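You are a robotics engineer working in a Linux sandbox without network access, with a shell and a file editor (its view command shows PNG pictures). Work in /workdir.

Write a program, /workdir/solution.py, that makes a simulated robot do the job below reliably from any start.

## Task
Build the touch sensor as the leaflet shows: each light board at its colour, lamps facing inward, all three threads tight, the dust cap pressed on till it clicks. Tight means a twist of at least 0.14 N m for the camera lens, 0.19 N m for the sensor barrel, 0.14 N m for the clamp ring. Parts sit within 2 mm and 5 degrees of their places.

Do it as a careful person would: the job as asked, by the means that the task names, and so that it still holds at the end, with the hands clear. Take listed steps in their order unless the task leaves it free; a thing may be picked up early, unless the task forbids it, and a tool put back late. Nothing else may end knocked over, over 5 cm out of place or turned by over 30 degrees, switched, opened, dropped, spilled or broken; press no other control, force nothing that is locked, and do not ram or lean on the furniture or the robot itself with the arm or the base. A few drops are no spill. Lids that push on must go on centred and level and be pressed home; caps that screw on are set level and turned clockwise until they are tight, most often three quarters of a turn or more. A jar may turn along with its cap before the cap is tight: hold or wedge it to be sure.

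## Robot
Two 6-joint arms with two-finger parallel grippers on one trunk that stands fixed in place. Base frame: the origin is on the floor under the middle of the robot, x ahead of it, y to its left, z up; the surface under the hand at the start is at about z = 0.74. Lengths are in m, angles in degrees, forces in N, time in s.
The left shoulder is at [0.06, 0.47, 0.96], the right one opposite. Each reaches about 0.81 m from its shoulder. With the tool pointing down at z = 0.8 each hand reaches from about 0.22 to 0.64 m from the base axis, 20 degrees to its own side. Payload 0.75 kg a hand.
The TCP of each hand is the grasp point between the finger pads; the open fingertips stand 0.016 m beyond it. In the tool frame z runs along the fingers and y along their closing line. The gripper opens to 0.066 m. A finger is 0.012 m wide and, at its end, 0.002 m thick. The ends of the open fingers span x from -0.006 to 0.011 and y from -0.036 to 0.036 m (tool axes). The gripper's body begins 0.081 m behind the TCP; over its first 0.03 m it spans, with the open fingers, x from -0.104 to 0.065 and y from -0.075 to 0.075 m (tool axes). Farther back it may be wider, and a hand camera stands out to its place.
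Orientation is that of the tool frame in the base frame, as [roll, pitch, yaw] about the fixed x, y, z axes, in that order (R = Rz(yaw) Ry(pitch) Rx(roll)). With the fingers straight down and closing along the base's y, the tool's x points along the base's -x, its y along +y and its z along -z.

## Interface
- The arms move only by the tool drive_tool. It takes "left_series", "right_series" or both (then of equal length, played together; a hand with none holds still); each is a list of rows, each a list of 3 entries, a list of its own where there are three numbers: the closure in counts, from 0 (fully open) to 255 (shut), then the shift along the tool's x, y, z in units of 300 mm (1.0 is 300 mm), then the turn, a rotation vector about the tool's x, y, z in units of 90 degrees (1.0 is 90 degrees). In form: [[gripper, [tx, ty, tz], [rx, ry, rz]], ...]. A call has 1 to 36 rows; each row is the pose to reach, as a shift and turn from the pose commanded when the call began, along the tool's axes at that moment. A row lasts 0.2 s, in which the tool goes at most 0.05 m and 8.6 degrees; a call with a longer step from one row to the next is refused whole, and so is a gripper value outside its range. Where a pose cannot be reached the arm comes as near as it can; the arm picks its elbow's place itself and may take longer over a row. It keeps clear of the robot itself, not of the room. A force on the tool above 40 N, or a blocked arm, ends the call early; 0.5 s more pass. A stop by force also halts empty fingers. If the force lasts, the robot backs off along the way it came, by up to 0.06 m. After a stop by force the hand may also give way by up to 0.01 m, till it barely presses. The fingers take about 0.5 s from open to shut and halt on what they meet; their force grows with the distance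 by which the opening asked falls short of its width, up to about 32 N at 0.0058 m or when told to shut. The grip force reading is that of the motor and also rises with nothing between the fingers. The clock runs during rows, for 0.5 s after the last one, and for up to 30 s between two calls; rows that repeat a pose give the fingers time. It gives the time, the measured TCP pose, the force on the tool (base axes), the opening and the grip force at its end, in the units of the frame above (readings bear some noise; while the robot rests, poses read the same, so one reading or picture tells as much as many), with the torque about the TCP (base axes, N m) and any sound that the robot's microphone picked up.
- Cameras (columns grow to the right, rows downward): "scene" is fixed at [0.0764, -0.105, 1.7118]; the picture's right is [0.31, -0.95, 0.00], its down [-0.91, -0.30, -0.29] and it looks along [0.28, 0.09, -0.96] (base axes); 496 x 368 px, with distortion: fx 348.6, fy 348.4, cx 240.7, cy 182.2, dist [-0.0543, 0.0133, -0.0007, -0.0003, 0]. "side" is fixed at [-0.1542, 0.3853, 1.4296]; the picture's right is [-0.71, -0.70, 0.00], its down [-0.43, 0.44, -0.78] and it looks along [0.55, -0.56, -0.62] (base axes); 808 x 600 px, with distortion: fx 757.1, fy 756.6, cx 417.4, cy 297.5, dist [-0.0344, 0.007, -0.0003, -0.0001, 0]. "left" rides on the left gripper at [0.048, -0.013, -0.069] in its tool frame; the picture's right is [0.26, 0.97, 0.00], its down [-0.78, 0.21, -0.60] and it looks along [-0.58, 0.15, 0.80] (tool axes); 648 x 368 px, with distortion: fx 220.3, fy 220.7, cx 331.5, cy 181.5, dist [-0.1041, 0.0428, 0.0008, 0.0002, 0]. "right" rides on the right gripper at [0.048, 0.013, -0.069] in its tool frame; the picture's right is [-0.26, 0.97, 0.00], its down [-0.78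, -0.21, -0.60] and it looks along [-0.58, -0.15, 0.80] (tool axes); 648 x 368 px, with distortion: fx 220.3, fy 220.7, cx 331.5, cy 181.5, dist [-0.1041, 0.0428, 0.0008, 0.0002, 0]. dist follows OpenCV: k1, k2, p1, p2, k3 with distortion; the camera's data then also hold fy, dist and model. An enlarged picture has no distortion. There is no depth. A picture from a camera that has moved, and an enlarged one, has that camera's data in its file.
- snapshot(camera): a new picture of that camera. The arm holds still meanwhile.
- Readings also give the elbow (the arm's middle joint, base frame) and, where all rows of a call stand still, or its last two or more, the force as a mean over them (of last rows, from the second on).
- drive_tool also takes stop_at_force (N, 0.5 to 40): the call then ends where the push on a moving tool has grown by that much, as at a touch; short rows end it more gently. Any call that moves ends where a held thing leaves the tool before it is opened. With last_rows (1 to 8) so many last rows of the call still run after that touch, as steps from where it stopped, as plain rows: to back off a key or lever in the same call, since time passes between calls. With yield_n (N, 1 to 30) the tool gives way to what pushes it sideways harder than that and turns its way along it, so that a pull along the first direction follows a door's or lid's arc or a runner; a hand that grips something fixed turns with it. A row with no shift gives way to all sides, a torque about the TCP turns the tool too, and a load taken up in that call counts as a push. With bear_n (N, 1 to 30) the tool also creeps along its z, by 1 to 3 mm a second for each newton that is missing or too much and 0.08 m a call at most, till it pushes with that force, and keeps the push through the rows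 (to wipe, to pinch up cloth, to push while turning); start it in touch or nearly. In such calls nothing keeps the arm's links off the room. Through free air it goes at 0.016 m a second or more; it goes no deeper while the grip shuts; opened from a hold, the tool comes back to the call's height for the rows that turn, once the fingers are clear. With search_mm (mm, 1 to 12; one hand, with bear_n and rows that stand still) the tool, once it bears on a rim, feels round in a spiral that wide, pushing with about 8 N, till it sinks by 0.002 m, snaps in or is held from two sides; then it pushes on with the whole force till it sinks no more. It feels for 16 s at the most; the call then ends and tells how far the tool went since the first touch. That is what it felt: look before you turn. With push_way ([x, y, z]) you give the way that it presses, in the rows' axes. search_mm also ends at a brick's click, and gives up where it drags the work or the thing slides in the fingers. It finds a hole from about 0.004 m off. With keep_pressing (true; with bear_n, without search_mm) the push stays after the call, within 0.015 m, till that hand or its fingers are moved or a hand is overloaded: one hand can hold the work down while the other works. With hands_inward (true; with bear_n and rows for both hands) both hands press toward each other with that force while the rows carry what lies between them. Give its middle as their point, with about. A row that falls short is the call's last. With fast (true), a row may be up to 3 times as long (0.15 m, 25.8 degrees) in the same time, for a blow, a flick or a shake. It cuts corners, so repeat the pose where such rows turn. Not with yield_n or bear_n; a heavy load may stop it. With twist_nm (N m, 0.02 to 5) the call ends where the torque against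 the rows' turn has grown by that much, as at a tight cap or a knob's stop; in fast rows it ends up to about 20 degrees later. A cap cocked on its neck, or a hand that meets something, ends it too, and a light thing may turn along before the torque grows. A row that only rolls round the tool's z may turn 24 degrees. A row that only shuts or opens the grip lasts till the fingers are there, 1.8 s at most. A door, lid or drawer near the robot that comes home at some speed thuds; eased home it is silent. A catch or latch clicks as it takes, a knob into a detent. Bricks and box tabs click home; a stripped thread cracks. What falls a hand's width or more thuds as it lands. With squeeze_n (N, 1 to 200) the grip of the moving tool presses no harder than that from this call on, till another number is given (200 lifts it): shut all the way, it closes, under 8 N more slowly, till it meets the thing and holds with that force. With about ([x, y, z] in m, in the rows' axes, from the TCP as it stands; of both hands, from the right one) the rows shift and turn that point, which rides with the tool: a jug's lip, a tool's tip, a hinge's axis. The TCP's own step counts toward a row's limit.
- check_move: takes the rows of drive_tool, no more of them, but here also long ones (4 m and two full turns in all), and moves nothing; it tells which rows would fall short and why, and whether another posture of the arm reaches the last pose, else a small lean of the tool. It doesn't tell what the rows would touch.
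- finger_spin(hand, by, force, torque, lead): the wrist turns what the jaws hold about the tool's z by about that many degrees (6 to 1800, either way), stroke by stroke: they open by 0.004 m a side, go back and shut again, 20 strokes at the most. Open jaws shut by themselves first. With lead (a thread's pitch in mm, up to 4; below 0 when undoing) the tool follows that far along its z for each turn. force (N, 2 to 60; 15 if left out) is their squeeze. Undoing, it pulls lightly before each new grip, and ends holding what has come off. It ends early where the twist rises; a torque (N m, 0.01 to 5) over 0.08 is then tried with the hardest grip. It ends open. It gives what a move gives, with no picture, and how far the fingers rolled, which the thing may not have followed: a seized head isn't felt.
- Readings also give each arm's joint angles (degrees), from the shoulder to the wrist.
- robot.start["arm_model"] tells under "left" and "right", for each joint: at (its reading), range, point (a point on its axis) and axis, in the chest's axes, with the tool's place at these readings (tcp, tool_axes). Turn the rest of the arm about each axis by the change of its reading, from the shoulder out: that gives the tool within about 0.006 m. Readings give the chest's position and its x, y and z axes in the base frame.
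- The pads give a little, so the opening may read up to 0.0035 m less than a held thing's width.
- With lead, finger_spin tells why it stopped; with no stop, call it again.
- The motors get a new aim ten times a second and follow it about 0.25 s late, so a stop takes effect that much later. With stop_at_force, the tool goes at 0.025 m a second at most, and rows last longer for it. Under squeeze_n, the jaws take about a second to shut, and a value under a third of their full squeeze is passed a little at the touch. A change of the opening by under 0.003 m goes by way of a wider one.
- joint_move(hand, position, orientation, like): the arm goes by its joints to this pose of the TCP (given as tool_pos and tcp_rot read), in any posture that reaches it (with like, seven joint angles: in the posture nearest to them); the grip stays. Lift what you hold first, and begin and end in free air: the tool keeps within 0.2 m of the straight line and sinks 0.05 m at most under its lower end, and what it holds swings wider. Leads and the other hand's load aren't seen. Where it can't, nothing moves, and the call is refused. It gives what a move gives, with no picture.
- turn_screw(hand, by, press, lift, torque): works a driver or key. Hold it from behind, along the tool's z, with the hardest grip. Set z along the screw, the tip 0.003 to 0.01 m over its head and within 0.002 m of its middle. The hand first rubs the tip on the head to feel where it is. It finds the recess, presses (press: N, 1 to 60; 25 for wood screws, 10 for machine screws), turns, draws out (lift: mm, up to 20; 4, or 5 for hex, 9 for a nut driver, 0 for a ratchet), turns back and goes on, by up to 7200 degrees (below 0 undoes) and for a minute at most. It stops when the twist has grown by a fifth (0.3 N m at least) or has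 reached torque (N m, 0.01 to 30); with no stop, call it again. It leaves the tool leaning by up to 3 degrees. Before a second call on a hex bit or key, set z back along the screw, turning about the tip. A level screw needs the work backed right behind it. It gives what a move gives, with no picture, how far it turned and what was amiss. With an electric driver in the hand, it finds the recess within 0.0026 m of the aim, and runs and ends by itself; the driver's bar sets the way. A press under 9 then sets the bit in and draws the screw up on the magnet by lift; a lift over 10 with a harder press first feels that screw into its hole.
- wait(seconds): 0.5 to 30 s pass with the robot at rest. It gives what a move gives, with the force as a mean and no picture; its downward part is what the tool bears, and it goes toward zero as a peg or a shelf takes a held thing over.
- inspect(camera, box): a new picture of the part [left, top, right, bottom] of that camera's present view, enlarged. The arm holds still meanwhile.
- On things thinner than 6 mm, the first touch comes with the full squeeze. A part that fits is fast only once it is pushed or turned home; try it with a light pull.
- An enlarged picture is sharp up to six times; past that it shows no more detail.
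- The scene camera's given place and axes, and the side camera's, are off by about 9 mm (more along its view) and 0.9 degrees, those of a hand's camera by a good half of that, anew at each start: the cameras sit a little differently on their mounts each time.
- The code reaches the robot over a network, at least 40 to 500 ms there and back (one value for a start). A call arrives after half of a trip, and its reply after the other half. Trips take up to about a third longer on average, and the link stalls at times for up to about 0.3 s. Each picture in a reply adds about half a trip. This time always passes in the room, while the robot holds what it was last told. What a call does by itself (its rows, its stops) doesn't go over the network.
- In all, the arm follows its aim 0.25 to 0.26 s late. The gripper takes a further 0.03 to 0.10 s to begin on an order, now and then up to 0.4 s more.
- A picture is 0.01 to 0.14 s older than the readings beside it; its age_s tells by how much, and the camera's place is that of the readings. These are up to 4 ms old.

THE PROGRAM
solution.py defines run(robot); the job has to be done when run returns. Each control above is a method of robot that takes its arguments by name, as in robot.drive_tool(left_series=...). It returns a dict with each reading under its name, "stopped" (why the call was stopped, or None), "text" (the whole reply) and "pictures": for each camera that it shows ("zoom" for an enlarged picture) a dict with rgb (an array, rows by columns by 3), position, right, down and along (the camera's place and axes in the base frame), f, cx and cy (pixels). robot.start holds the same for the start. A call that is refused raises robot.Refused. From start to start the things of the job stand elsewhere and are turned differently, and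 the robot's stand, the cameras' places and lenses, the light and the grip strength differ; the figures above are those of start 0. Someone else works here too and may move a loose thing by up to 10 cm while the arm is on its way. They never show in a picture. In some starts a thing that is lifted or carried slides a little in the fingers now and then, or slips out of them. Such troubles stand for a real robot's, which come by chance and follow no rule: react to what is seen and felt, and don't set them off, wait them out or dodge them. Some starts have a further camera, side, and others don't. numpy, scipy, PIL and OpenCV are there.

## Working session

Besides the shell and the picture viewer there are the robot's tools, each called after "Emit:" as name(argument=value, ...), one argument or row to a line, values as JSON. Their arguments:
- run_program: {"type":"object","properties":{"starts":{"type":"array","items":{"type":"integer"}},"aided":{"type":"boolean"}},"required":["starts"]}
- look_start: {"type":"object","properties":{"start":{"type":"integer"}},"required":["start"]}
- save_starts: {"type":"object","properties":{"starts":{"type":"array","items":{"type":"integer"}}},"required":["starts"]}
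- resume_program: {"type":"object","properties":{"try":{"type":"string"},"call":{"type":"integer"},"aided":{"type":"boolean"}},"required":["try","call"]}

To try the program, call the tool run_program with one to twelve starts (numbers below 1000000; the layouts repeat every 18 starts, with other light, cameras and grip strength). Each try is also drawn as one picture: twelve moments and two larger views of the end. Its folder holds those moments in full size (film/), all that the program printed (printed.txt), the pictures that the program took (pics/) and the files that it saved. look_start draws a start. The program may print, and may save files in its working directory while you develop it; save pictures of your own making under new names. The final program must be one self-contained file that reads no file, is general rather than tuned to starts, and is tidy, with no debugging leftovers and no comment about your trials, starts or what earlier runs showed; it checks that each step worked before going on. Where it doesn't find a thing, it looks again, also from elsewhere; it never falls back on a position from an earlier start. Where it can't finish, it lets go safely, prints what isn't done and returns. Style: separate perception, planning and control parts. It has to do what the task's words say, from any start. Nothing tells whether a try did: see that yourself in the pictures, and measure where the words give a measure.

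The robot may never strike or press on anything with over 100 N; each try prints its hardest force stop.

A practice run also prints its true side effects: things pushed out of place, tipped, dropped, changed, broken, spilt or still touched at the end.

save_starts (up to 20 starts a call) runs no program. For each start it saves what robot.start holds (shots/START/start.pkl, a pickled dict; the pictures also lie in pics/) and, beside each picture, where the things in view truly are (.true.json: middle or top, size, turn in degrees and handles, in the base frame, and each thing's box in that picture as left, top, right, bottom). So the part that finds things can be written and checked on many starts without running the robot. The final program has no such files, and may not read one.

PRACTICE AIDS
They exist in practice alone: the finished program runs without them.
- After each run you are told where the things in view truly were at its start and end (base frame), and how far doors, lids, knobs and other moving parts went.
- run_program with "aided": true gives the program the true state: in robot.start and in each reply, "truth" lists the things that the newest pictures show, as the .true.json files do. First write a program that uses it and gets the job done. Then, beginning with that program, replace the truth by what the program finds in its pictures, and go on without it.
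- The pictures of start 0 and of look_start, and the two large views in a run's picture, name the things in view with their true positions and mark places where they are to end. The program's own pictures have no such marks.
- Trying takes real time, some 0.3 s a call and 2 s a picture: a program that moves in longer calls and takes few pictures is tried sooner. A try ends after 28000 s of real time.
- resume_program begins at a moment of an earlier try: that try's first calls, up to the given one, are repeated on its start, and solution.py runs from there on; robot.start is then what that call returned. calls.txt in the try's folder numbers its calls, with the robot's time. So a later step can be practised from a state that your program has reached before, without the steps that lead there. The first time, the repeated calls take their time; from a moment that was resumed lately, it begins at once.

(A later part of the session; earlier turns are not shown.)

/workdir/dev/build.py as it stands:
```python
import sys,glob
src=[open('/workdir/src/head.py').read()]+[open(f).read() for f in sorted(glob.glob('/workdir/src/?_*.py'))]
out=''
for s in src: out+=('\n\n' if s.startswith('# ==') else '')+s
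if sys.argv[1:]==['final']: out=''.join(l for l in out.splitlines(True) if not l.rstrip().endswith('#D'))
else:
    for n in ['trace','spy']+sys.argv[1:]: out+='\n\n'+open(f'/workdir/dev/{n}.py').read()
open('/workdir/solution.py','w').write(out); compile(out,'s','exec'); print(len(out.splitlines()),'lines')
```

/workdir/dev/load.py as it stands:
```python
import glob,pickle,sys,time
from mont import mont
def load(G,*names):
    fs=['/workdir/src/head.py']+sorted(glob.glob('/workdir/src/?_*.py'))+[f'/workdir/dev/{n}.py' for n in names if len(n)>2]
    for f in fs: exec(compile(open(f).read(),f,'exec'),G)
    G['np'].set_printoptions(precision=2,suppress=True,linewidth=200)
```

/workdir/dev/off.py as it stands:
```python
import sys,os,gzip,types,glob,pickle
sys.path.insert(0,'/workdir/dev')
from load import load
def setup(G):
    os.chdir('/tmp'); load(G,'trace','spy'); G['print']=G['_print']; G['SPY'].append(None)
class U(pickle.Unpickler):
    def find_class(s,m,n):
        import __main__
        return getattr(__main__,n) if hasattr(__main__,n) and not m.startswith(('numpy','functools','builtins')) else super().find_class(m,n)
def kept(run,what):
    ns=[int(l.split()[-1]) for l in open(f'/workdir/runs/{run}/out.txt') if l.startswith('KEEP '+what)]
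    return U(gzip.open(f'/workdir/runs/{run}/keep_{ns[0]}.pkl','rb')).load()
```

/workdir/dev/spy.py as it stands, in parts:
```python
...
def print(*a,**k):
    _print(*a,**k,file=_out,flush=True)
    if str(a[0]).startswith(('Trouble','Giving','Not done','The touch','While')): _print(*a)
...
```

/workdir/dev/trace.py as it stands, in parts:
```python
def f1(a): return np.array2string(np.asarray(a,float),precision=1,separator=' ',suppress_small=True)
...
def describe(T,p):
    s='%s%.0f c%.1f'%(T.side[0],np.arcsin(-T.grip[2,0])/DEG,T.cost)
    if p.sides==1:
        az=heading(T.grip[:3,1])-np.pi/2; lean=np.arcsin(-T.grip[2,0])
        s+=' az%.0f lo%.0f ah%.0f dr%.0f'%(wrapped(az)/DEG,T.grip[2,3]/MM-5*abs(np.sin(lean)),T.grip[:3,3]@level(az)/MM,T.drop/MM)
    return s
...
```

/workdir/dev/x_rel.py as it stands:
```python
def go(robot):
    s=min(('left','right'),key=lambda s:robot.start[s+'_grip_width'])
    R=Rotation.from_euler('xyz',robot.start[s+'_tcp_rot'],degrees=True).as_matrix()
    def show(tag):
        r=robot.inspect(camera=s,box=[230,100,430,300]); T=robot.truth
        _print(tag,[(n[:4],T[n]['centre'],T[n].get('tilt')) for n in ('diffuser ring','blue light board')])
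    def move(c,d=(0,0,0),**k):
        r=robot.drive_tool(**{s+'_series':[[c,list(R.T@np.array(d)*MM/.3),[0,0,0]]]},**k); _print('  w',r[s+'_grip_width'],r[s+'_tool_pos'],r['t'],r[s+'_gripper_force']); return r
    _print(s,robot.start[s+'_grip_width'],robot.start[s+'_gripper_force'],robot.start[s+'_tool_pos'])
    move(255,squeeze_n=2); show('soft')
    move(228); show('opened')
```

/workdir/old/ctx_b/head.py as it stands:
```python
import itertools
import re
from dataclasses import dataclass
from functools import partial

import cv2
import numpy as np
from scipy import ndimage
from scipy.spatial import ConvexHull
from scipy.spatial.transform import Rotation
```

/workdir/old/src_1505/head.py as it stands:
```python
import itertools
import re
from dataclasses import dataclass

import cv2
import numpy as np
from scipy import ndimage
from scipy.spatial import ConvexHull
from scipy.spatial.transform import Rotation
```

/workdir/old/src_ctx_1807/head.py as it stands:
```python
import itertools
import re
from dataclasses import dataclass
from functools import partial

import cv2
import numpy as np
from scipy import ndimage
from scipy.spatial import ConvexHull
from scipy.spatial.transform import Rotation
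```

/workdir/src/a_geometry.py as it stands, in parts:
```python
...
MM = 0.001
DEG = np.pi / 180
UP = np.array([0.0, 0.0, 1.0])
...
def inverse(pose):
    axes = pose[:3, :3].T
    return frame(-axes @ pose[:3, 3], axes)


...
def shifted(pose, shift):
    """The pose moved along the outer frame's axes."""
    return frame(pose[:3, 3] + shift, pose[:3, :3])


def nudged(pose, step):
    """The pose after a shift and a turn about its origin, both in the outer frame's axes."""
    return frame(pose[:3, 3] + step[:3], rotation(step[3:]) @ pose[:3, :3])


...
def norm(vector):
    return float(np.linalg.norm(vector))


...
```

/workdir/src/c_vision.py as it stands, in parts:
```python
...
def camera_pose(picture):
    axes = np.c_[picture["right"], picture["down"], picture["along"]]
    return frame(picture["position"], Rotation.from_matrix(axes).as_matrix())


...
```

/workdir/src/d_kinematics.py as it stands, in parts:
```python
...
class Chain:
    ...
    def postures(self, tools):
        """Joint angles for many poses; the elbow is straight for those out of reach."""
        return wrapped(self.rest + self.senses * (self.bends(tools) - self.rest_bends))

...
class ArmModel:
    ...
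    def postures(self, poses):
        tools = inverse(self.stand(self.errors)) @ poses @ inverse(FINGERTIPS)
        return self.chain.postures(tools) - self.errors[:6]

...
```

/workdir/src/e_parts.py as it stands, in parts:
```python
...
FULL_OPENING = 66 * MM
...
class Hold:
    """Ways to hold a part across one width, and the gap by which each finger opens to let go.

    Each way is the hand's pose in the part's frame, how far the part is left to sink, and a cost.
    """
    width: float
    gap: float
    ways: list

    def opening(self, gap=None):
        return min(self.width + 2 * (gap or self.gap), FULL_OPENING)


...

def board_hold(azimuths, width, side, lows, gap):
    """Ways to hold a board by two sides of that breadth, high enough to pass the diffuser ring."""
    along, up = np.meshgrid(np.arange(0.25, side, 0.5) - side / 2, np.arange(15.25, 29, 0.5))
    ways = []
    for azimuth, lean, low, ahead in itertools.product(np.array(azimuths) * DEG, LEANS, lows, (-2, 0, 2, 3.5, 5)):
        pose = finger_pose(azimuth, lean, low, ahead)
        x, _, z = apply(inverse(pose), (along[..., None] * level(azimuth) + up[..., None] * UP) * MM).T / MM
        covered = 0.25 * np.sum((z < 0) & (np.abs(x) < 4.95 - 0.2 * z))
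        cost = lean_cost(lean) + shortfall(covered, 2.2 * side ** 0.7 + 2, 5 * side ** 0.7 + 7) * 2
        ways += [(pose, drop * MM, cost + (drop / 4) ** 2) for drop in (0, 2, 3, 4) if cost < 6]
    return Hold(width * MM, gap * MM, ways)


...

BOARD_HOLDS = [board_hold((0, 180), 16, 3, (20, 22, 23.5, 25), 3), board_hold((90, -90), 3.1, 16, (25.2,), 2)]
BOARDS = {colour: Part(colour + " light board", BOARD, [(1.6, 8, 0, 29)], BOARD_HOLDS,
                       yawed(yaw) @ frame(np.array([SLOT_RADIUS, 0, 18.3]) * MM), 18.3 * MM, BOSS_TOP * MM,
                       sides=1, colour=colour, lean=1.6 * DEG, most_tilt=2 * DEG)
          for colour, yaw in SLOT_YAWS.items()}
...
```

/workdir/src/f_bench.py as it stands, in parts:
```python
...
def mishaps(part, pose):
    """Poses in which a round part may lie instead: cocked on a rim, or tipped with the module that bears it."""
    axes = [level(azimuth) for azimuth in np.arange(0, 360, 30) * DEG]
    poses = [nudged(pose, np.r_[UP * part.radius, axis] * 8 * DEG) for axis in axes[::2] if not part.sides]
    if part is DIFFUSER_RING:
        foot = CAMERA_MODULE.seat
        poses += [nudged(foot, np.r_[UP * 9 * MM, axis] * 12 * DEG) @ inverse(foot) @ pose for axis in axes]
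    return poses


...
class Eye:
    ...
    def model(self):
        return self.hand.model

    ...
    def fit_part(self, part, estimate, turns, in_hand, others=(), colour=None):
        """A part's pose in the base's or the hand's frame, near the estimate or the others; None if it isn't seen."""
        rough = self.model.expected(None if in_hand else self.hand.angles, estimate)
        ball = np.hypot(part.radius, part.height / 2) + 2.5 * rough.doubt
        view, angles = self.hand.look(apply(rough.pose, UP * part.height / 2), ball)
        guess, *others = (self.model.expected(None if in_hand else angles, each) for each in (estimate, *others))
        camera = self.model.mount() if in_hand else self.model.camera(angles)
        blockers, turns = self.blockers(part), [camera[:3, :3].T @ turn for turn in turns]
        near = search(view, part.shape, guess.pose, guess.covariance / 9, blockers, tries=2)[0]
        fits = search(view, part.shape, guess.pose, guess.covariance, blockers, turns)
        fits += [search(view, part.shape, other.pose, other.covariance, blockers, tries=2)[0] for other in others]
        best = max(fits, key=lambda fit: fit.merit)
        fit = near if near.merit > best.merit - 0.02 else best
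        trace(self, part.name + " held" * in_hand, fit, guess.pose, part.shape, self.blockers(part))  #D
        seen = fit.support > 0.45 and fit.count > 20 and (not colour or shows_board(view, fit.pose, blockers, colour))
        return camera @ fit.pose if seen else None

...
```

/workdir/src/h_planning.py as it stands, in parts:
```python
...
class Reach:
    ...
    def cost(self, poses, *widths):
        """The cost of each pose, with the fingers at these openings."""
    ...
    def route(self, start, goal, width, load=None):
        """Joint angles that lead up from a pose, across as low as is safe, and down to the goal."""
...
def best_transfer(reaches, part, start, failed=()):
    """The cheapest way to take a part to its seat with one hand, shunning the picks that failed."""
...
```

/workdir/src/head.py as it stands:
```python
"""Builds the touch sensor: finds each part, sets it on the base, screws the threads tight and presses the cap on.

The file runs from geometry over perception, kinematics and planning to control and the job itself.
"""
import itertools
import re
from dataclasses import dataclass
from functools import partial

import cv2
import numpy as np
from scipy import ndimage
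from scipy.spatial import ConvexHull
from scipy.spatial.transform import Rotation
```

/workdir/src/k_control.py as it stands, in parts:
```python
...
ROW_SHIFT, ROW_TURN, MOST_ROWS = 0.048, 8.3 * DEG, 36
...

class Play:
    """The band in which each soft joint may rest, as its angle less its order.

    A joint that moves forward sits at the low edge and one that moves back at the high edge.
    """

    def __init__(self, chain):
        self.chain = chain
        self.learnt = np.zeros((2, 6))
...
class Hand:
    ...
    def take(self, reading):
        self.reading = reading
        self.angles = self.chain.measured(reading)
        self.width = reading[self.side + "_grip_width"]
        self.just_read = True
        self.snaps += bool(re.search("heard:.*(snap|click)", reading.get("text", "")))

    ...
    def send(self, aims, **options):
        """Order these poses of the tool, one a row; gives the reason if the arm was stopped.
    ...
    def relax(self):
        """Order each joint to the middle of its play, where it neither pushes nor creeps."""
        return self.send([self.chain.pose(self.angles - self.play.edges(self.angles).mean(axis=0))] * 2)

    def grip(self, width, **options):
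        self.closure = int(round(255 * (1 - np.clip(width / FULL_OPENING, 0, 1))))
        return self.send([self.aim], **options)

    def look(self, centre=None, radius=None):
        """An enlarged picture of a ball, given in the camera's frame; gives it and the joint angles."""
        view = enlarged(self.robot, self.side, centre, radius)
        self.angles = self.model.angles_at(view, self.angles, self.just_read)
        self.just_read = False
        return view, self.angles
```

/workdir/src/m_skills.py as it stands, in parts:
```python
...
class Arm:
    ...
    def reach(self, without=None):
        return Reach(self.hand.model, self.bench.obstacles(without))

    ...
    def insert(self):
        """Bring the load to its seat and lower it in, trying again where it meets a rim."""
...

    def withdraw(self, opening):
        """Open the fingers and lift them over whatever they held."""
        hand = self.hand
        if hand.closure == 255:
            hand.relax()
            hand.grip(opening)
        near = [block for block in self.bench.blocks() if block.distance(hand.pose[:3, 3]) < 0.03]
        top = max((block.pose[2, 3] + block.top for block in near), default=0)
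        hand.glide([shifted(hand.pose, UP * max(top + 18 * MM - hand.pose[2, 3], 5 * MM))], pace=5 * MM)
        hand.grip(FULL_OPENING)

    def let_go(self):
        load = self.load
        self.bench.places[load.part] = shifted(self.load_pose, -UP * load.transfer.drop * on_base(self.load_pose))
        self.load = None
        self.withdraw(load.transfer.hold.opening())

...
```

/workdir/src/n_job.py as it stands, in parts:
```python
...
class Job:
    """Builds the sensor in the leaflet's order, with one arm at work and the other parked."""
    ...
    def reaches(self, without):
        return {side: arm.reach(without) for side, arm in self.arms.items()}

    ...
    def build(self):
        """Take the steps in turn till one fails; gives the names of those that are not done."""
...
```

Emit:
resume_program(
  try="051_start71",
  call=302,
  aided=true,
)

```text
start 71: the program ran to its end; ended at 560 s after 4 calls; force stops 0; side effects: none; picture: runs/060_start71/film.png
truly, at the start (base frame, m): camera module middle [0.42, -0.082, 0.751], turned 21.0 degrees; diffuser ring middle [0.442, 0.227, 0.746], turned 12.0 degrees; red light board middle [0.342, 0.102, 0.76], turned -90.0 degrees; green light board middle [0.342, 0.198, 0.76], turned -90.0 degrees; blue light board middle [0.342, 0.15, 0.76], turned -90.0 degrees; clear window middle [0.306, 0.019, 0.746], turned -156.0 degrees; gel dome middle [0.318, -0.139, 0.749], turned -44.0 degrees; camera lens middle [0.515, -0.112, 0.746], turned -93.0 degrees; sensor barrel middle [0.519, 0.101, 0.761], turned -41.0 degrees; clamp ring middle [0.409, -0.208, 0.749], turned -150.0 degrees; dust cap middle [0.531, -0.161, 0.749], turned 179.0 degrees; tennis ball middle [0.523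, 0.255, 0.777], turned -90.0 degrees; orange lead middle [0.346, 0.4, 0.743]; orange plug middle [0.444, 0.358, 0.746], turned -90.0 degrees
truly, at the end (base frame, m): camera module middle [0.45, 0.002, 0.773], turned 179.0 degrees; diffuser ring middle [0.454, 0.005, 0.785], turned -163.0 degrees; red light board middle [0.342, 0.102, 0.76], turned -90.0 degrees; green light board middle [0.342, 0.198, 0.76], turned -90.0 degrees; blue light board middle [0.44, -0.015, 0.773], turned 150.0 degrees; clear window middle [0.306, 0.019, 0.746], turned -156.0 degrees; gel dome middle [0.318, -0.139, 0.749], turned -44.0 degrees; camera lens middle [0.453, 0.005, 0.785], turned -75.0 degrees; sensor barrel middle [0.519, 0.101, 0.761], turned -41.0 degrees; clamp ring middle [0.409, -0.208, 0.749], turned -150.0 degrees; dust cap middle [0.531, -0.161, 0.749], turned 179.0 degrees; sensor leaflet middle [0.707, 0.051, 0.873], turned -81.0 degrees; tennis ball middle [0.523, 0.255, 0.777], turned -90.0 degrees; orange plug middle [0.444, 0.358, 0.746], turned -90.0 degrees; white cloth tray middle [0.508, -0.425, 0.757], turned -90.0 degrees; orange lead middle [0.346, 0.4, 0.743]
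left 0.0018 20.5 [0.4329, -0.0089, 0.8073]
  w 0.0025 [0.4329, -0.009, 0.8074] 558.0 4.4
soft [('diff', [0.448, 0.0, 0.782], 0), ('blue', [0.44, -0.015, 0.776], 1)]
  w 0.0061 [0.4329, -0.0093, 0.8077] 559.8 0.1
opened [('diff', [0.454, 0.005, 0.785], 21), ('blue', [0.44, -0.015, 0.773], 0)]
real 5 s, cpu 1 s, sim 560 s, 4 calls
```

Emit:
resume_program(
  try="051_start69",
  call=253,
  aided=true,
)

```text
start 69: the program ran to its end; ended at 551 s after 4 calls; force stops 0; side effects: none; picture: runs/061_start69/film.png
truly, at the start (base frame, m): camera module middle [0.345, -0.118, 0.751], turned 123.0 degrees; diffuser ring middle [0.29, 0.017, 0.746], turned -93.0 degrees; red light board middle [0.342, 0.102, 0.76], turned -90.0 degrees; green light board middle [0.342, 0.198, 0.76], turned -90.0 degrees; blue light board middle [0.342, 0.15, 0.76], turned -90.0 degrees; clear window middle [0.362, -0.001, 0.746], turned 11.0 degrees; gel dome middle [0.373, -0.193, 0.749], turned 127.0 degrees; camera lens middle [0.331, -0.063, 0.746], turned -42.0 degrees; sensor barrel middle [0.342, 0.294, 0.761], turned -47.0 degrees; clamp ring middle [0.393, 0.097, 0.749], turned 174.0 degrees; dust cap middle [0.412, -0.096, 0.749], turned -173.0 degrees; tennis ball middle [0.523, 0.255, 0.777], turned -90.0 degrees; orange plug middle [0.444, 0.358, 0.746], turned -90.0 degrees; orange lead middle [0.346, 0.4, 0.743]; orange plug middle [0.444, 0.442, 0.746], turned -90.0 degrees; sensor leaflet middle [0.709, 0.006, 0.873], turned -98.0 degrees
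truly, at the end (base frame, m): camera module middle [0.449, 0.002, 0.771], turned -90.0 degrees; diffuser ring middle [0.45, 0.005, 0.784], turned 158.0 degrees; red light board middle [0.342, 0.102, 0.76], turned -90.0 degrees; green light board middle [0.342, 0.198, 0.76], turned -90.0 degrees; blue light board middle [0.44, -0.014, 0.772], turned 149.0 degrees; clear window middle [0.362, -0.001, 0.746], turned 11.0 degrees; gel dome middle [0.373, -0.193, 0.749], turned 127.0 degrees; camera lens middle [0.45, 0.005, 0.784], turned -147.0 degrees; sensor barrel middle [0.342, 0.294, 0.761], turned -47.0 degrees; clamp ring middle [0.393, 0.097, 0.749], turned 174.0 degrees; dust cap middle [0.412, -0.096, 0.749], turned -173.0 degrees; sensor leaflet middle [0.709, 0.006, 0.873], turned -98.0 degrees; tennis ball middle [0.523, 0.255, 0.777], turned -90.0 degrees; orange plug middle [0.444, 0.358, 0.746], turned -90.0 degrees; white cloth tray middle [0.508, -0.425, 0.757], turned -90.0 degrees; orange lead middle [0.346, 0.4, 0.743]
left 0.0031 21.1 [0.433, -0.0097, 0.8]
  w 0.0037 [0.4332, -0.0097, 0.8002] 548.1 3.8
soft [('diff', [0.448, 0.001, 0.782], 0), ('blue', [0.44, -0.015, 0.776], 2)]
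  w 0.0071 [0.4333, -0.0104, 0.8006] 550.3 0.0
opened [('diff', [0.45, 0.005, 0.784], 14), ('blue', [0.44, -0.014, 0.772], 0)]
real 7 s, cpu 1 s, sim 550 s, 4 calls
```

Emit:
resume_program(
  try="041_start30",
  call=321,
  aided=true,
)

```text
start 30: the program ran to its end; ended at 598 s after 4 calls; force stops 0; side effects: none; picture: runs/062_start30/film.png
truly, at the start (base frame, m): camera module middle [0.34, -0.23, 0.751], turned -179.0 degrees; diffuser ring middle [0.326, 0.006, 0.746], turned 76.0 degrees; red light board middle [0.342, 0.102, 0.76], turned -90.0 degrees; green light board middle [0.342, 0.198, 0.76], turned -90.0 degrees; blue light board middle [0.342, 0.15, 0.76], turned -90.0 degrees; clear window middle [0.397, -0.186, 0.746], turned -31.0 degrees; gel dome middle [0.289, -0.168, 0.749], turned 80.0 degrees; camera lens middle [0.541, -0.126, 0.746], turned -13.0 degrees; sensor barrel middle [0.482, 0.146, 0.761], turned 87.0 degrees; clamp ring middle [0.389, -0.079, 0.749], turned 92.0 degrees; dust cap middle [0.482, -0.226, 0.749], turned 153.0 degrees; tennis ball middle [0.523, 0.255, 0.777], turned -90.0 degrees; sensor leaflet middle [0.684, -0.013, 0.873], turned -87.0 degrees
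truly, at the end (base frame, m): camera module middle [0.448, 0.0, 0.769], turned 0.0 degrees; diffuser ring middle [0.449, 0.0, 0.782], turned -153.0 degrees; red light board middle [0.342, 0.102, 0.76], turned -90.0 degrees; green light board middle [0.342, 0.198, 0.76], turned -90.0 degrees; blue light board middle [0.44, -0.015, 0.772], turned 150.0 degrees; clear window middle [0.397, -0.186, 0.746], turned -31.0 degrees; gel dome middle [0.289, -0.168, 0.749], turned 80.0 degrees; camera lens middle [0.448, 0.0, 0.782], turned 48.0 degrees; sensor barrel middle [0.482, 0.146, 0.761], turned 87.0 degrees; clamp ring middle [0.389, -0.079, 0.749], turned 92.0 degrees; dust cap middle [0.482, -0.226, 0.749], turned 153.0 degrees; sensor leaflet middle [0.684, -0.013, 0.873], turned -87.0 degrees; tennis ball middle [0.523, 0.255, 0.777], turned -90.0 degrees; orange plug middle [0.444, 0.358, 0.746], turned -90.0 degrees; white cloth tray middle [0.508, -0.425, 0.757], turned -90.0 degrees; orange lead middle [0.346, 0.4, 0.743]
left 0.0019 18.8 [0.4298, -0.0054, 0.7988]
  w 0.0027 [0.4296, -0.0056, 0.7989] 596.0 3.5
soft [('diff', [0.448, 0.0, 0.782], 0), ('blue', [0.438, -0.014, 0.773], 5)]
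  w 0.0073 [0.4295, -0.0057, 0.799] 597.3 0.0
opened [('diff', [0.449, 0.0, 0.782], 0), ('blue', [0.44, -0.015, 0.772], 0)]
real 6 s, cpu 1 s, sim 597 s, 4 calls
```

```bash
cd /workdir; python3 - <<'E'
s=open('dev/x_rel.py').read()
i=s.index("    move(255,sq")
s=s[:i]+'''    r=robot.drive_tool(**{s+'_series':[[c,[0,0,0],[0,0,0]] for c in range(252,227,-2)]}); _print('  w',r[s+'_grip_width'],r[s+'_tool_pos'],r['t']-robot.start['t'])
    show('opened')
'''
open('dev/x_rel.py','w').write(s)
E
python3 dev/build.py x_rel
```

```text
2319 lines
```

Emit:
resume_program(
  try="051_start71",
  call=302,
  aided=true,
)

```text
start 71: the program ran to its end; ended at 561 s after 2 calls; force stops 0; side effects: none; picture: runs/063_start71/film.png
truly, at the start (base frame, m): camera module middle [0.42, -0.082, 0.751], turned 21.0 degrees; diffuser ring middle [0.442, 0.227, 0.746], turned 12.0 degrees; red light board middle [0.342, 0.102, 0.76], turned -90.0 degrees; green light board middle [0.342, 0.198, 0.76], turned -90.0 degrees; blue light board middle [0.342, 0.15, 0.76], turned -90.0 degrees; clear window middle [0.306, 0.019, 0.746], turned -156.0 degrees; gel dome middle [0.318, -0.139, 0.749], turned -44.0 degrees; camera lens middle [0.515, -0.112, 0.746], turned -93.0 degrees; sensor barrel middle [0.519, 0.101, 0.761], turned -41.0 degrees; clamp ring middle [0.409, -0.208, 0.749], turned -150.0 degrees; dust cap middle [0.531, -0.161, 0.749], turned 179.0 degrees; tennis ball middle [0.523, 0.255, 0.777], turned -90.0 degrees; orange lead middle [0.346, 0.4, 0.743]; orange plug middle [0.444, 0.358, 0.746], turned -90.0 degrees
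truly, at the end (base frame, m): camera module middle [0.448, 0.0, 0.769], turned 180.0 degrees; diffuser ring middle [0.448, 0.0, 0.782], turned -156.0 degrees; red light board middle [0.342, 0.102, 0.76], turned -90.0 degrees; green light board middle [0.342, 0.198, 0.76], turned -90.0 degrees; blue light board middle [0.44, -0.015, 0.772], turned 151.0 degrees; clear window middle [0.306, 0.019, 0.746], turned -156.0 degrees; gel dome middle [0.318, -0.139, 0.749], turned -44.0 degrees; camera lens middle [0.448, 0.0, 0.782], turned -77.0 degrees; sensor barrel middle [0.519, 0.101, 0.761], turned -41.0 degrees; clamp ring middle [0.409, -0.208, 0.749], turned -150.0 degrees; dust cap middle [0.531, -0.161, 0.749], turned 179.0 degrees; sensor leaflet middle [0.707, 0.051, 0.873], turned -81.0 degrees; tennis ball middle [0.523, 0.255, 0.777], turned -90.0 degrees; orange plug middle [0.444, 0.358, 0.746], turned -90.0 degrees; white cloth tray middle [0.508, -0.425, 0.757], turned -90.0 degrees; orange lead middle [0.346, 0.4, 0.743]
left 0.0018 20.5 [0.4329, -0.0089, 0.8073]
  w 0.0076 [0.433, -0.0094, 0.8078] 3.599999999999909
opened [('diff', [0.448, 0.0, 0.782], 0), ('blue', [0.44, -0.015, 0.772], 0)]
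real 5 s, cpu 1 s, sim 561 s, 2 calls
```

Emit:
resume_program(
  try="051_start69",
  call=253,
  aided=true,
)

```text
start 69: the program ran to its end; ended at 551 s after 2 calls; force stops 0; side effects: ts diffuser is still touched; ts blue is still touched; picture: runs/064_start69/film.png
truly, at the start (base frame, m): camera module middle [0.345, -0.118, 0.751], turned 123.0 degrees; diffuser ring middle [0.29, 0.017, 0.746], turned -93.0 degrees; red light board middle [0.342, 0.102, 0.76], turned -90.0 degrees; green light board middle [0.342, 0.198, 0.76], turned -90.0 degrees; blue light board middle [0.342, 0.15, 0.76], turned -90.0 degrees; clear window middle [0.362, -0.001, 0.746], turned 11.0 degrees; gel dome middle [0.373, -0.193, 0.749], turned 127.0 degrees; camera lens middle [0.331, -0.063, 0.746], turned -42.0 degrees; sensor barrel middle [0.342, 0.294, 0.761], turned -47.0 degrees; clamp ring middle [0.393, 0.097, 0.749], turned 174.0 degrees; dust cap middle [0.412, -0.096, 0.749], turned -173.0 degrees; tennis ball middle [0.523, 0.255, 0.777], turned -90.0 degrees; orange plug middle [0.444, 0.358, 0.746], turned -90.0 degrees; orange lead middle [0.346, 0.4, 0.743]; orange plug middle [0.444, 0.442, 0.746], turned -90.0 degrees; sensor leaflet middle [0.709, 0.006, 0.873], turned -98.0 degrees
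truly, at the end (base frame, m): camera module middle [0.448, 0.0, 0.769], turned -90.0 degrees; diffuser ring middle [0.448, -0.001, 0.782], turned 169.0 degrees; red light board middle [0.342, 0.102, 0.76], turned -90.0 degrees; green light board middle [0.342, 0.198, 0.76], turned -90.0 degrees; blue light board middle [0.439, -0.016, 0.773], turned 150.0 degrees; clear window middle [0.362, -0.001, 0.746], turned 11.0 degrees; gel dome middle [0.373, -0.193, 0.749], turned 127.0 degrees; camera lens middle [0.448, 0.0, 0.782], turned -145.0 degrees; sensor barrel middle [0.342, 0.294, 0.761], turned -47.0 degrees; clamp ring middle [0.393, 0.097, 0.749], turned 174.0 degrees; dust cap middle [0.412, -0.096, 0.749], turned -173.0 degrees; sensor leaflet middle [0.709, 0.006, 0.873], turned -98.0 degrees; tennis ball middle [0.523, 0.255, 0.777], turned -90.0 degrees; orange plug middle [0.444, 0.358, 0.746], turned -90.0 degrees; white cloth tray middle [0.508, -0.425, 0.757], turned -90.0 degrees; orange lead middle [0.346, 0.4, 0.743]
left 0.0031 21.1 [0.433, -0.0097, 0.8]
  w 0.0061 [0.4324, -0.0105, 0.8008] 3.5
opened [('diff', [0.448, -0.001, 0.782], 0), ('blue', [0.439, -0.016, 0.773], 6)]
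real 6 s, cpu 0 s, sim 550 s, 2 calls
```

```bash
cd /workdir; python3 - <<'E'
import re
def sub(f,a,b):
    s=open('src/'+f).read(); assert s.count(a)==1,(f,a,s.count(a)); open('src/'+f,'w').write(s.replace(a,b))
sub('k_control.py','''    def grip(self, width, **options):
        self.closure = int(round(255 * (1 - np.clip(width / FULL_OPENING, 0, 1))))
        return self.send([self.aim], **options)
''','''    def grip(self, width, **options):
        self.closure = closure_for(width)
        return self.send([self.aim], **options)

    def ease_open(self, width):
        """Open in small steps, since fingers that open at one go swing wider than they are told."""
        self.closure = closure_for(width)
        closures = range(self.closure, max(closure_for(self.width - 1 * MM), self.closure) + 1, 2)[:MOST_ROWS]
        series = [[closure, [0, 0, 0], [0, 0, 0]] for closure in reversed(closures)]
        self.take(self.robot.drive_tool(**{self.side + "_series": series}))
''')
sub('k_control.py','''class Play:''','''def closure_for(width):
    return int(round(255 * (1 - np.clip(width / FULL_OPENING, 0, 1))))


class Play:''')
sub('m_skills.py','''    def withdraw(self, opening):
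        """Open the fingers and lift them over whatever they held."""
        hand = self.hand
        if hand.closure == 255:
            hand.relax()
            hand.grip(opening)
''','''    def withdraw(self, opening, gently=False):
        """Open the fingers and lift them over whatever they held."""
        hand = self.hand
        if hand.closure == 255:
            hand.relax()
            (hand.ease_open if gently else hand.grip)(opening)
''')
sub('m_skills.py','self.withdraw(load.transfer.hold.opening())','self.withdraw(load.transfer.hold.opening(), load.transfer.hold.cramped)')
sub('e_parts.py','''    Each way is the hand's pose in the part's frame, how far the part is left to sink, and a cost.
    """
    width: float
    gap: float
    ways: list
''','''    Each way is the hand's pose in the part's frame, how far the part is left to sink, and a cost.
    A cramped hold has a finger close to another part when it lets go.
    """
    width: float
    gap: float
    ways: list
    cramped: bool = False
''')
sub('e_parts.py','def board_hold(azimuths, width, side, lows, gap):','def board_hold(azimuths, width, side, lows, gap, cramped):')
sub('e_parts.py','return Hold(width * MM, gap * MM, ways)','return Hold(width * MM, gap * MM, ways, cramped)')
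sub('e_parts.py','BOARD_HOLDS = [board_hold((0, 180), 16, 3, (20, 22, 23.5, 25), 3), board_hold((90, -90), 3.1, 16, (25.2,), 2)]','''BOARD_HOLDS = [board_hold((0, 180), 16, 3, (20, 22, 23.5, 25), 3, cramped=False),
               board_hold((90, -90), 3.1, 16, (25.2,), 2, cramped=True)]''')
sub('f_bench.py','''        poses += [nudged(foot, np.r_[UP * 9 * MM, axis] * 12 * DEG) @ inverse(foot) @ pose for axis in axes]''','''        poses += [nudged(foot, np.r_[UP * 10 * MM, axis] * tilt * DEG) @ inverse(foot) @ pose
                  for axis in axes for tilt in (12, 23)]''')
sub('f_bench.py','''        ball = np.hypot(part.radius, part.height / 2) + 2.5 * rough.doubt
''','''        stray = max((norm(other.position - estimate.position) for other in others), default=0)
        ball = np.hypot(part.radius, part.height / 2) + 2.5 * rough.doubt + stray
''')
E
grep -n -i "stop" runs/051_start58/calls.txt | head; ls runs/051_start58/film; cat runs/051_start58/printed.txt | cut -c1-100; awk '{printf "%s%s", ($4=="inspect"?"i":($4=="drive_tool"?"d":"J")), ($1%20==0?" ["$1" "$2"] ":"")}' runs/051_start58/calls.txt
```

```text
00_0s.png
01_49s.png
02_90s.png
03_147s.png
04_229s.png
05_323s.png
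06_509s.png
07_665s.png
08_825s.png
09_1016s.png
10_1190s.png
11_1445s.png
Trouble: the arm is stopped on its way: stopped in row 5 (left hand): the force on the tool passed i
Trouble: the red light board has swung too far in the fingers.
Trouble: the dust cap is not where it was.
The touch sensor is built.
JJiiiiiiiiJdidididid [20 35.6] ididididididJdididid [40 76.9] idididididididJdiidd [60 113.7] dddddddddiiddddddidd [80 143.0] ddiidiidddddddiidddd [100 172.8] dddddidddddiididdddd [120 202.3] dddddddddddddddddddd [140 242.0] dddddddddddddddddddd [160 281.4] dddddddddddddddddddd [180 323.7] dddddddddddddddddddd [200 362.0] dddddddddddddddddddd [220 393.9] ddddddiidiiddddddddd [240 419.7] ddiiddddddddddddiddd [260 444.2] diiddiidddddddiidddd [280 485.4] dddiddddiiiidJddJddJ [300 507.5] ddddJddJdiiddddddddd [320 537.2] dddddiiddidddddddddd [340 570.6] iiddddddddddiiddddid [360 601.8] iddddiddddiidiiiidii [380 631.2] ddddddddddddiidddddd [400 666.0] ddiddddididdddiiiidi [420 688.4] iiiiiiidiidddddddddi [440 718.4] idddddddddidddddddid [460 752.7] ddddiidJdidddddddddd [480 783.6] dddddddddddddddddddd [500 825.5] dddddddddddddddddddd [520 864.2] dddddddddddddddddddd [540 902.6] dddddddddddddddddddd [560 941.3] dddddddddddddddddddd [580 970.8] ddiidJdiiddddddddddd [600 1012.7] ddiiddddddddiddddiid [620 1039.6] iiddddddddddddiiddid [640 1067.7] dddiidiidddddddddddd [660 1094.9] ddiiddddddddidddddii [680 1123.8] didddddddddddddddddd [700 1158.5] dddddddddddddddddddd [720 1195.8] dddddddddddddddddddd [740 1232.8] dddddddddddddddddddd [760 1272.7] dddddddddddddddddddd [780 1309.5] dddddddddddddddddddd [800 1338.6] ddddddiididddiiiiiii [820 1364.8] iJdiidddddddddddddii [840 1397.6] ddddddddddiddddiiiid [860 1419.4] ddddddddddiid
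```

View /workdir/runs/051_start58/film.png

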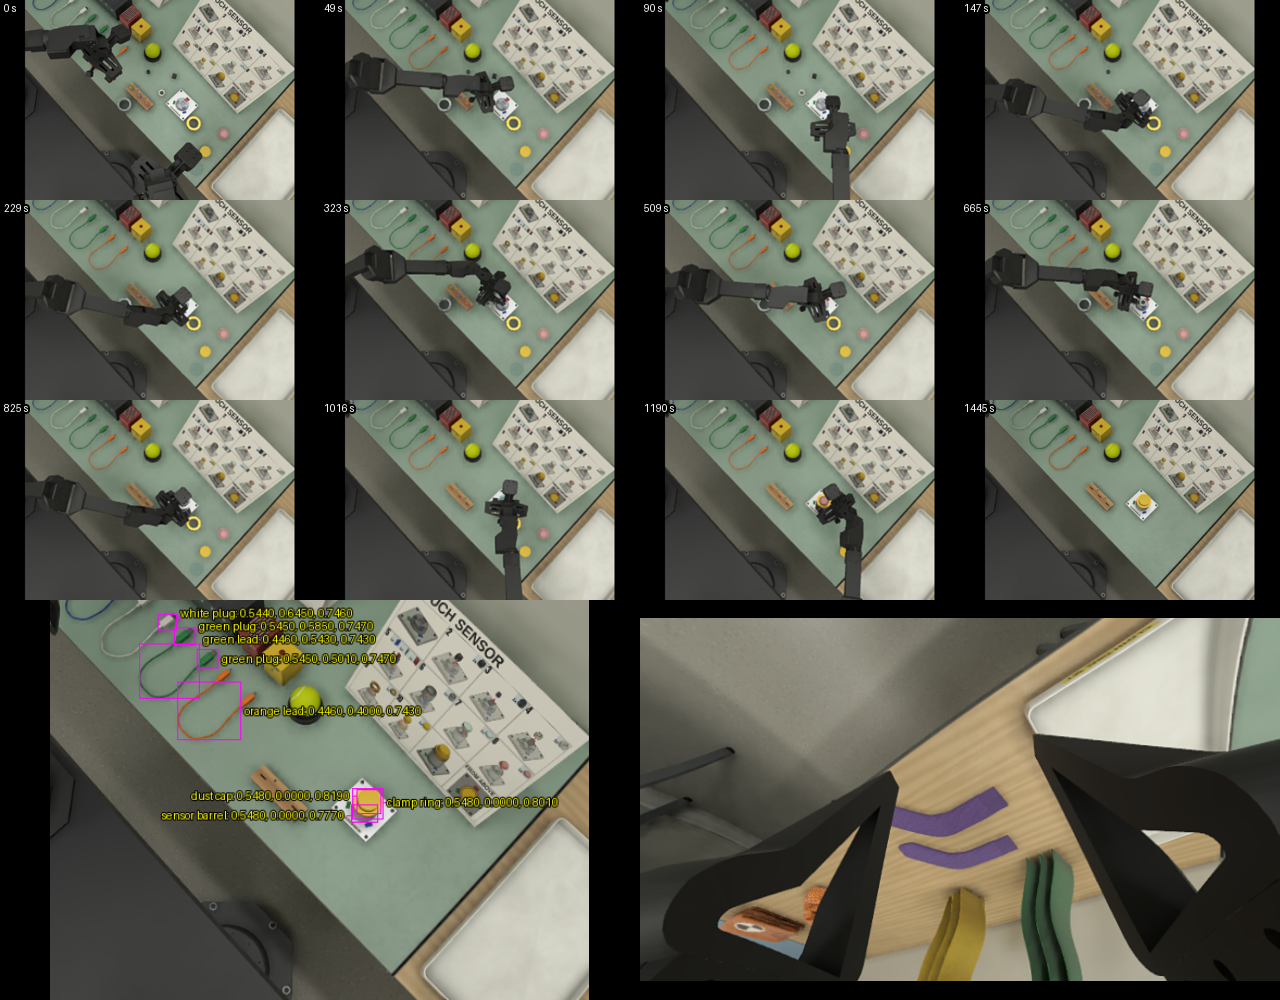

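```bash
cd /workdir; cat > dev/x_blue.py <<'E'
def go(robot):
    job=Job(robot); job.steps=job.steps[:7]; _print(job.build())
E
python3 dev/build.py x_blue; cat /tmp/c.py
```

```text
2326 lines
import pickle,sys,numpy as np
r,side,a,b=sys.argv[1],sys.argv[2],int(sys.argv[3]),int(sys.argv[4])
L=pickle.load(open(f'/workdir/runs/{r}/log.pkl','rb'))
for e in L:
    if e['tag']=='call' and a<=e['n']<=b and e['name']!='inspect':
        R=e['r']; s=e['args'].get(side+'_series',[[None]])
        print(e['n'],len(s),s[-1][0],'t%.1f'%R['t'],(np.array(R[side+'_tool_pos'])*1000).round(1),R[side+'_wrist_force'],'w',R[side+'_grip_width'],R[side+'_gripper_force'],[l[:90] for l in R['text'].split('\n') if 'heard' in l or 'stopped' in l] or '')
```

Emit:
run_program(
  starts=[58],
  aided=true,
)

```text
start 58: the program ran to its end; ended at 500 s after 293 calls; force stops 0; side effects: none; picture: runs/065_start58/film.png
truly, at the start (base frame, m): camera module middle [0.615, 0.112, 0.751], turned 30.0 degrees; diffuser ring middle [0.522, 0.096, 0.746], turned -144.0 degrees; red light board middle [0.442, 0.102, 0.76], turned -90.0 degrees; green light board middle [0.442, 0.198, 0.76], turned -90.0 degrees; blue light board middle [0.442, 0.15, 0.76], turned -90.0 degrees; clear window middle [0.399, -0.222, 0.746], turned 9.0 degrees; gel dome middle [0.583, -0.205, 0.749], turned -76.0 degrees; camera lens middle [0.549, 0.206, 0.746], turned -63.0 degrees; sensor barrel middle [0.372, 0.163, 0.761], turned -130.0 degrees; clamp ring middle [0.523, -0.089, 0.749], turned -50.0 degrees; dust cap middle [0.474, -0.2, 0.749], turned -40.0 degrees; orange lead middle [0.446, 0.4, 0.743]; tennis ball middle [0.623, 0.255, 0.777], turned -90.0 degrees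; orange plug middle [0.544, 0.358, 0.746], turned -90.0 degrees; orange plug middle [0.544, 0.442, 0.746], turned -90.0 degrees; green plug middle [0.545, 0.501, 0.747], turned -90.0 degrees
truly, at the end (base frame, m): camera module middle [0.548, 0.0, 0.769], turned 90.0 degrees; diffuser ring middle [0.549, 0.001, 0.782], turned -108.0 degrees; red light board middle [0.442, 0.102, 0.76], turned -90.0 degrees; green light board middle [0.442, 0.198, 0.76], turned -90.0 degrees; blue light board middle [0.54, -0.014, 0.772], turned 150.0 degrees; clear window middle [0.399, -0.222, 0.746], turned 9.0 degrees; gel dome middle [0.583, -0.205, 0.749], turned -76.0 degrees; camera lens middle [0.548, 0.0, 0.782], turned -126.0 degrees; sensor barrel middle [0.372, 0.163, 0.761], turned -130.0 degrees; clamp ring middle [0.523, -0.089, 0.749], turned -50.0 degrees; dust cap middle [0.474, -0.2, 0.749], turned -40.0 degrees; sensor leaflet middle [0.801, 0.011, 0.873], turned -95.0 degrees; tennis ball middle [0.623, 0.255, 0.777], turned -90.0 degrees; orange plug middle [0.544, 0.358, 0.746], turned -90.0 degrees; white cloth tray middle [0.608, -0.425, 0.757], turned -90.0 degrees; orange lead middle [0.446, 0.4, 0.743]
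[]
real 669 s, cpu 27 s, sim 499 s, 293 calls
```

```bash
cd /workdir; uptime; free -m; ps aux --sort=-%cpu | head -6 | cut -c1-160; grep -h "^real" runs/050*/printed.txt runs/041*/printed.txt | head -24; grep -E "PLACE|travel|KEEP" runs/065_start58/out.txt | tail -12 | cut -c1-150; du -sh runs
```

```text
 22:07:53 up 17:34,  0 users,  load average: 0.00, 0.01, 0.00
               total        used        free      shared  buff/cache   available
Mem:            3984         343        3629          13         264        3641
Swap:              0           0           0
USER       PID %CPU %MEM    VSZ   RSS TTY      STAT START   TIME COMMAND
root      9557  0.4  0.0      0     0 ?        I    17:20   1:14 [kdamond.0]
root         1  0.3  0.3  67356 14588 ?        S<Ll 04:33   3:58 /process_api --firecracker-init --addr 0.0.0.0:2024 --max-ws-buffer-size 32768 --block-local-co
root     11735  0.0  0.0      0     0 ?        I    20:24   0:00 [kworker/1:2-events]
root        15  0.0  0.0      0     0 ?        I    04:33   0:06 [rcu_preempt]
real 2144 s, cpu 99 s, sim 1506 s, 780 calls
real 2025 s, cpu 104 s, sim 1442 s, 711 calls
real 2059 s, cpu 95 s, sim 1460 s, 742 calls
real 2478 s, cpu 86 s, sim 1834 s, 942 calls
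real 2080 s, cpu 78 s, sim 1432 s, 810 calls
real 2065 s, cpu 93 s, sim 1444 s, 770 calls
real 2543 s, cpu 96 s, sim 1905 s, 883 calls
real 2095 s, cpu 110 s, sim 1494 s, 763 calls
real 2252 s, cpu 82 s, sim 1622 s, 818 calls
real 2063 s, cpu 97 s, sim 1501 s, 701 calls
real 2199 s, cpu 96 s, sim 1575 s, 814 calls
real 2052 s, cpu 97 s, sim 1445 s, 773 calls
real 2018 s, cpu 96 s, sim 1415 s, 763 calls
real 2302 s, cpu 96 s, sim 1558 s, 801 calls
real 2013 s, cpu 97 s, sim 1395 s, 765 calls
real 2141 s, cpu 92 s, sim 1510 s, 768 calls
real 2081 s, cpu 112 s, sim 1524 s, 736 calls
real 3142 s, cpu 103 s, sim 2105 s, 1157 calls
real 1824 s, cpu 98 s, sim 1273 s, 668 calls
real 2168 s, cpu 99 s, sim 1511 s, 798 calls
real 2338 s, cpu 97 s, sim 1669 s, 761 calls
real 1932 s, cpu 92 s, sim 1335 s, 727 calls
real 2972 s, cpu 104 s, sim 2075 s, 976 calls
real 2419 s, cpu 111 s, sim 1631 s, 969 calls
  travel#91 left [-1.   1.2 -1. ][ 0.2  0.1 -0.2] [ 48.   53.1  60.2 -23.5  30.1  31.9]
KEEP tighten the camera lens call 110
  travel#111 left [-1.   0.3  0.3][ 0.1  0.3 -0.1] [ 54.2  59.5  49.  -47.2  48.2  72.2]
KEEP place the diffuser ring call 229
PLACE diffuser ring l40 c1.7 t 403
  travel#230 left [4.5 0.3 4.7][-0.2 -1.2  0.1] [ 28.3  51.5  70.   46.5  49.8 -94.7]
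  travel#241 left [-0.7  0.5 -1. ][ 0.2  0.1 -0.1] [ 41.   52.9  58.9  22.1  33.1 -36.6]
KEEP place the blue light board call 261
PLACE blue light board l30 c11.8 az90 lo25 ah-2 dr3 t 445
  travel#263 left [ 0.6 -1.9  0.5][-0.4 -0.1  0.2] [ 49.   59.1  45.6 -21.7  98.  139.6]
  travel#275 left [-1.9 -0.8 -1.1][-0.1  0.4 -0.3] [ 49.7  59.2  37.9 -14.4  56.1  22.5]
KEEP check the diffuser ring beside the blue light board call 291
6.9G	runs
```

```bash
cd /workdir; python3 - <<'E'
import json,glob
fs=sorted(glob.glob('runs/051_start58/pics/*.json')); print(len(fs))
for f in fs[55:72]:
    j=json.load(open(f)); print(f[-14:],j.get('position'),j.get('along'),j.get('t'))
E
sed -n 286,312p runs/051_start58/calls.txt | tr '\n' ';'
```

```text
157
/304_zoom.json [0.4921, 0.0626, 0.8405] [0.5883, -0.7696, -0.248] None
/308_zoom.json [0.4564, 0.0608, 0.8505] [-0.121, 0.9121, -0.3916] None
/309_zoom.json [0.4564, 0.0608, 0.8505] [-0.121, 0.9121, -0.3917] None
/317_zoom.json [0.4564, 0.0081, 0.8779] [0.8636, -0.3126, -0.3956] None
/318_zoom.json [0.4564, 0.0081, 0.8778] [0.8635, -0.3126, -0.3958] None
/327_zoom.json [0.4588, 0.0086, 0.8427] [0.8567, -0.3008, -0.4189] None
/332_zoom.json [0.4577, 0.0086, 0.8563] [0.853, -0.2987, -0.4279] None
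/333_zoom.json [0.458, 0.0084, 0.8585] [0.8536, -0.2964, -0.4284] None
/334_zoom.json [0.4582, 0.0082, 0.8605] [0.8537, -0.295, -0.4293] None
/335_zoom.json [0.4584, 0.0081, 0.8611] [0.8541, -0.2958, -0.4279] None
/354_zoom.json [0.3496, 0.0785, 0.8098] [0.9937, 0.1078, 0.0313] None
/355_zoom.json [0.3496, 0.0785, 0.8098] [0.9938, 0.1074, 0.0314] None
/371_zoom.json [0.4766, -0.0201, 0.8479] [0.99, 0.1401, 0.0187] None
/372_zoom.json [0.4765, -0.0201, 0.8478] [0.99, 0.14, 0.0186] None
/375_zoom.json [0.3549, 0.0808, 0.8155] [0.9906, 0.1255, -0.0537] None
/387_zoom.json [0.3471, 0.0788, 0.8086] [0.9877, 0.1446, 0.0592] None
/388_zoom.json [0.3471, 0.0788, 0.8086] [0.9876, 0.145, 0.0596] None
286 491.1 s drive_tool;287 493.1 s drive_tool;288 494.2 s drive_tool;289 494.3 s inspect;290 494.6 s inspect;291 494.8 s inspect;292 495.1 s inspect;293 499.1 s drive_tool;294 499.9 s joint_move;295 501.2 s drive_tool;296 502.9 s drive_tool;297 503.7 s joint_move;298 505.1 s drive_tool;299 506.7 s drive_tool;300 507.5 s joint_move;301 508.9 s drive_tool;302 510.4 s drive_tool;303 511.2 s drive_tool;304 513.7 s drive_tool;305 514.5 s joint_move;306 516.0 s drive_tool;307 517.4 s drive_tool;308 518.2 s joint_move;309 524.2 s drive_tool;310 524.2 s inspect;311 524.4 s inspect;312 526.5 s drive_tool;
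```

```bash
cd /workdir; cat > /tmp/r.py <<'E'
import sys,json; sys.path.insert(0,'/workdir/dev')
from off import *
setup(globals())
n,start,truth,job=kept('065_start58','place the blue')
arm=job.arms['left']; h=arm.hand; B=BOARDS['blue']
T=best_transfer(job.reaches(B),B,job.bench.places[B]); print(describe(T,B), f1(h.angles/DEG))
for w in arm.reach().route(h.pose,shifted(T.pick,UP*.024),.066): print(f1(w/DEG), f1(h.model.hand(w)[:3,3]*1e3))
for k in (304,308):
    j=json.load(open('/workdir/runs/051_start58/pics/%d_zoom.json'%k)); 
fs=sorted(glob.glob('/workdir/runs/051_start58/pics/*_zoom.json'))
for f in fs[48:58]:
    j=json.load(open(f)); C=camera_pose(j); print(f[-13:-10],f1(h.chain.postures((C@inverse(h.model.given_mount))[None])[0]/DEG))
print(f1(h.chain.limits/DEG))
E
python3 /tmp/r.py; python3 /tmp/c.py 065_start58 left 259 264
```

```text
l30 c11.8 az90 lo25 ah-2 dr3 [ 41.1  53.5  59.8  24.   30.2 -38.8]
[ 41.   50.4  59.1  21.4  33.7 -35.8] [  3.1  -4.4 100. ]
[ 49.   50.4  54.1 -22.   98.5 139.2] [-116.5  160.5  100. ]
[ 49.   58.8  46.1 -22.   98.2 139.4] [-104.3  147.    58.2]
284 [ 41.1  53.9  58.7  22.6  31.9 -37.5]
298 [ 41.   56.2  59.3  25.9  28.3 -40.5]
303 [ 40.9  53.8  59.3  24.   31.2 -38.5]
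304 [ 40.9  53.8  59.2  24.   31.2 -38.5]
308 [ 49.   58.9  46.1 -21.8  97.7 139.6]
309 [ 49.   58.9  46.1 -21.8  97.7 139.6]
317 [ 49.7  59.2  39.9 -15.1  53.9  23.7]
318 [ 49.7  59.2  39.9 -15.1  53.9  23.6]
327 [ 49.5  63.6  37.9 -15.   53.1  23.9]
332 [ 49.4  62.6  37.2 -14.1  55.   23.4]
[[-175.  175.]
 [-104.   70.]
 [   2.  178.]
 [-175.  175.]
 [-105.  126.]
 [-175.  175.]]
259 1 0 t444.6 [541.6  -3.5 818.9] [1.7, -1.6, -7.1] w 0.0658 0.0 
262 36 0 t456.8 [443.3 140.7 825.9] [-17.5, 21.8, 2.9] w 0.0658 0.1 
263 3 0 t457.9 [446.2 137.3 815.8] [-20.3, 22.3, 3.1] w 0.0658 0.1 
```

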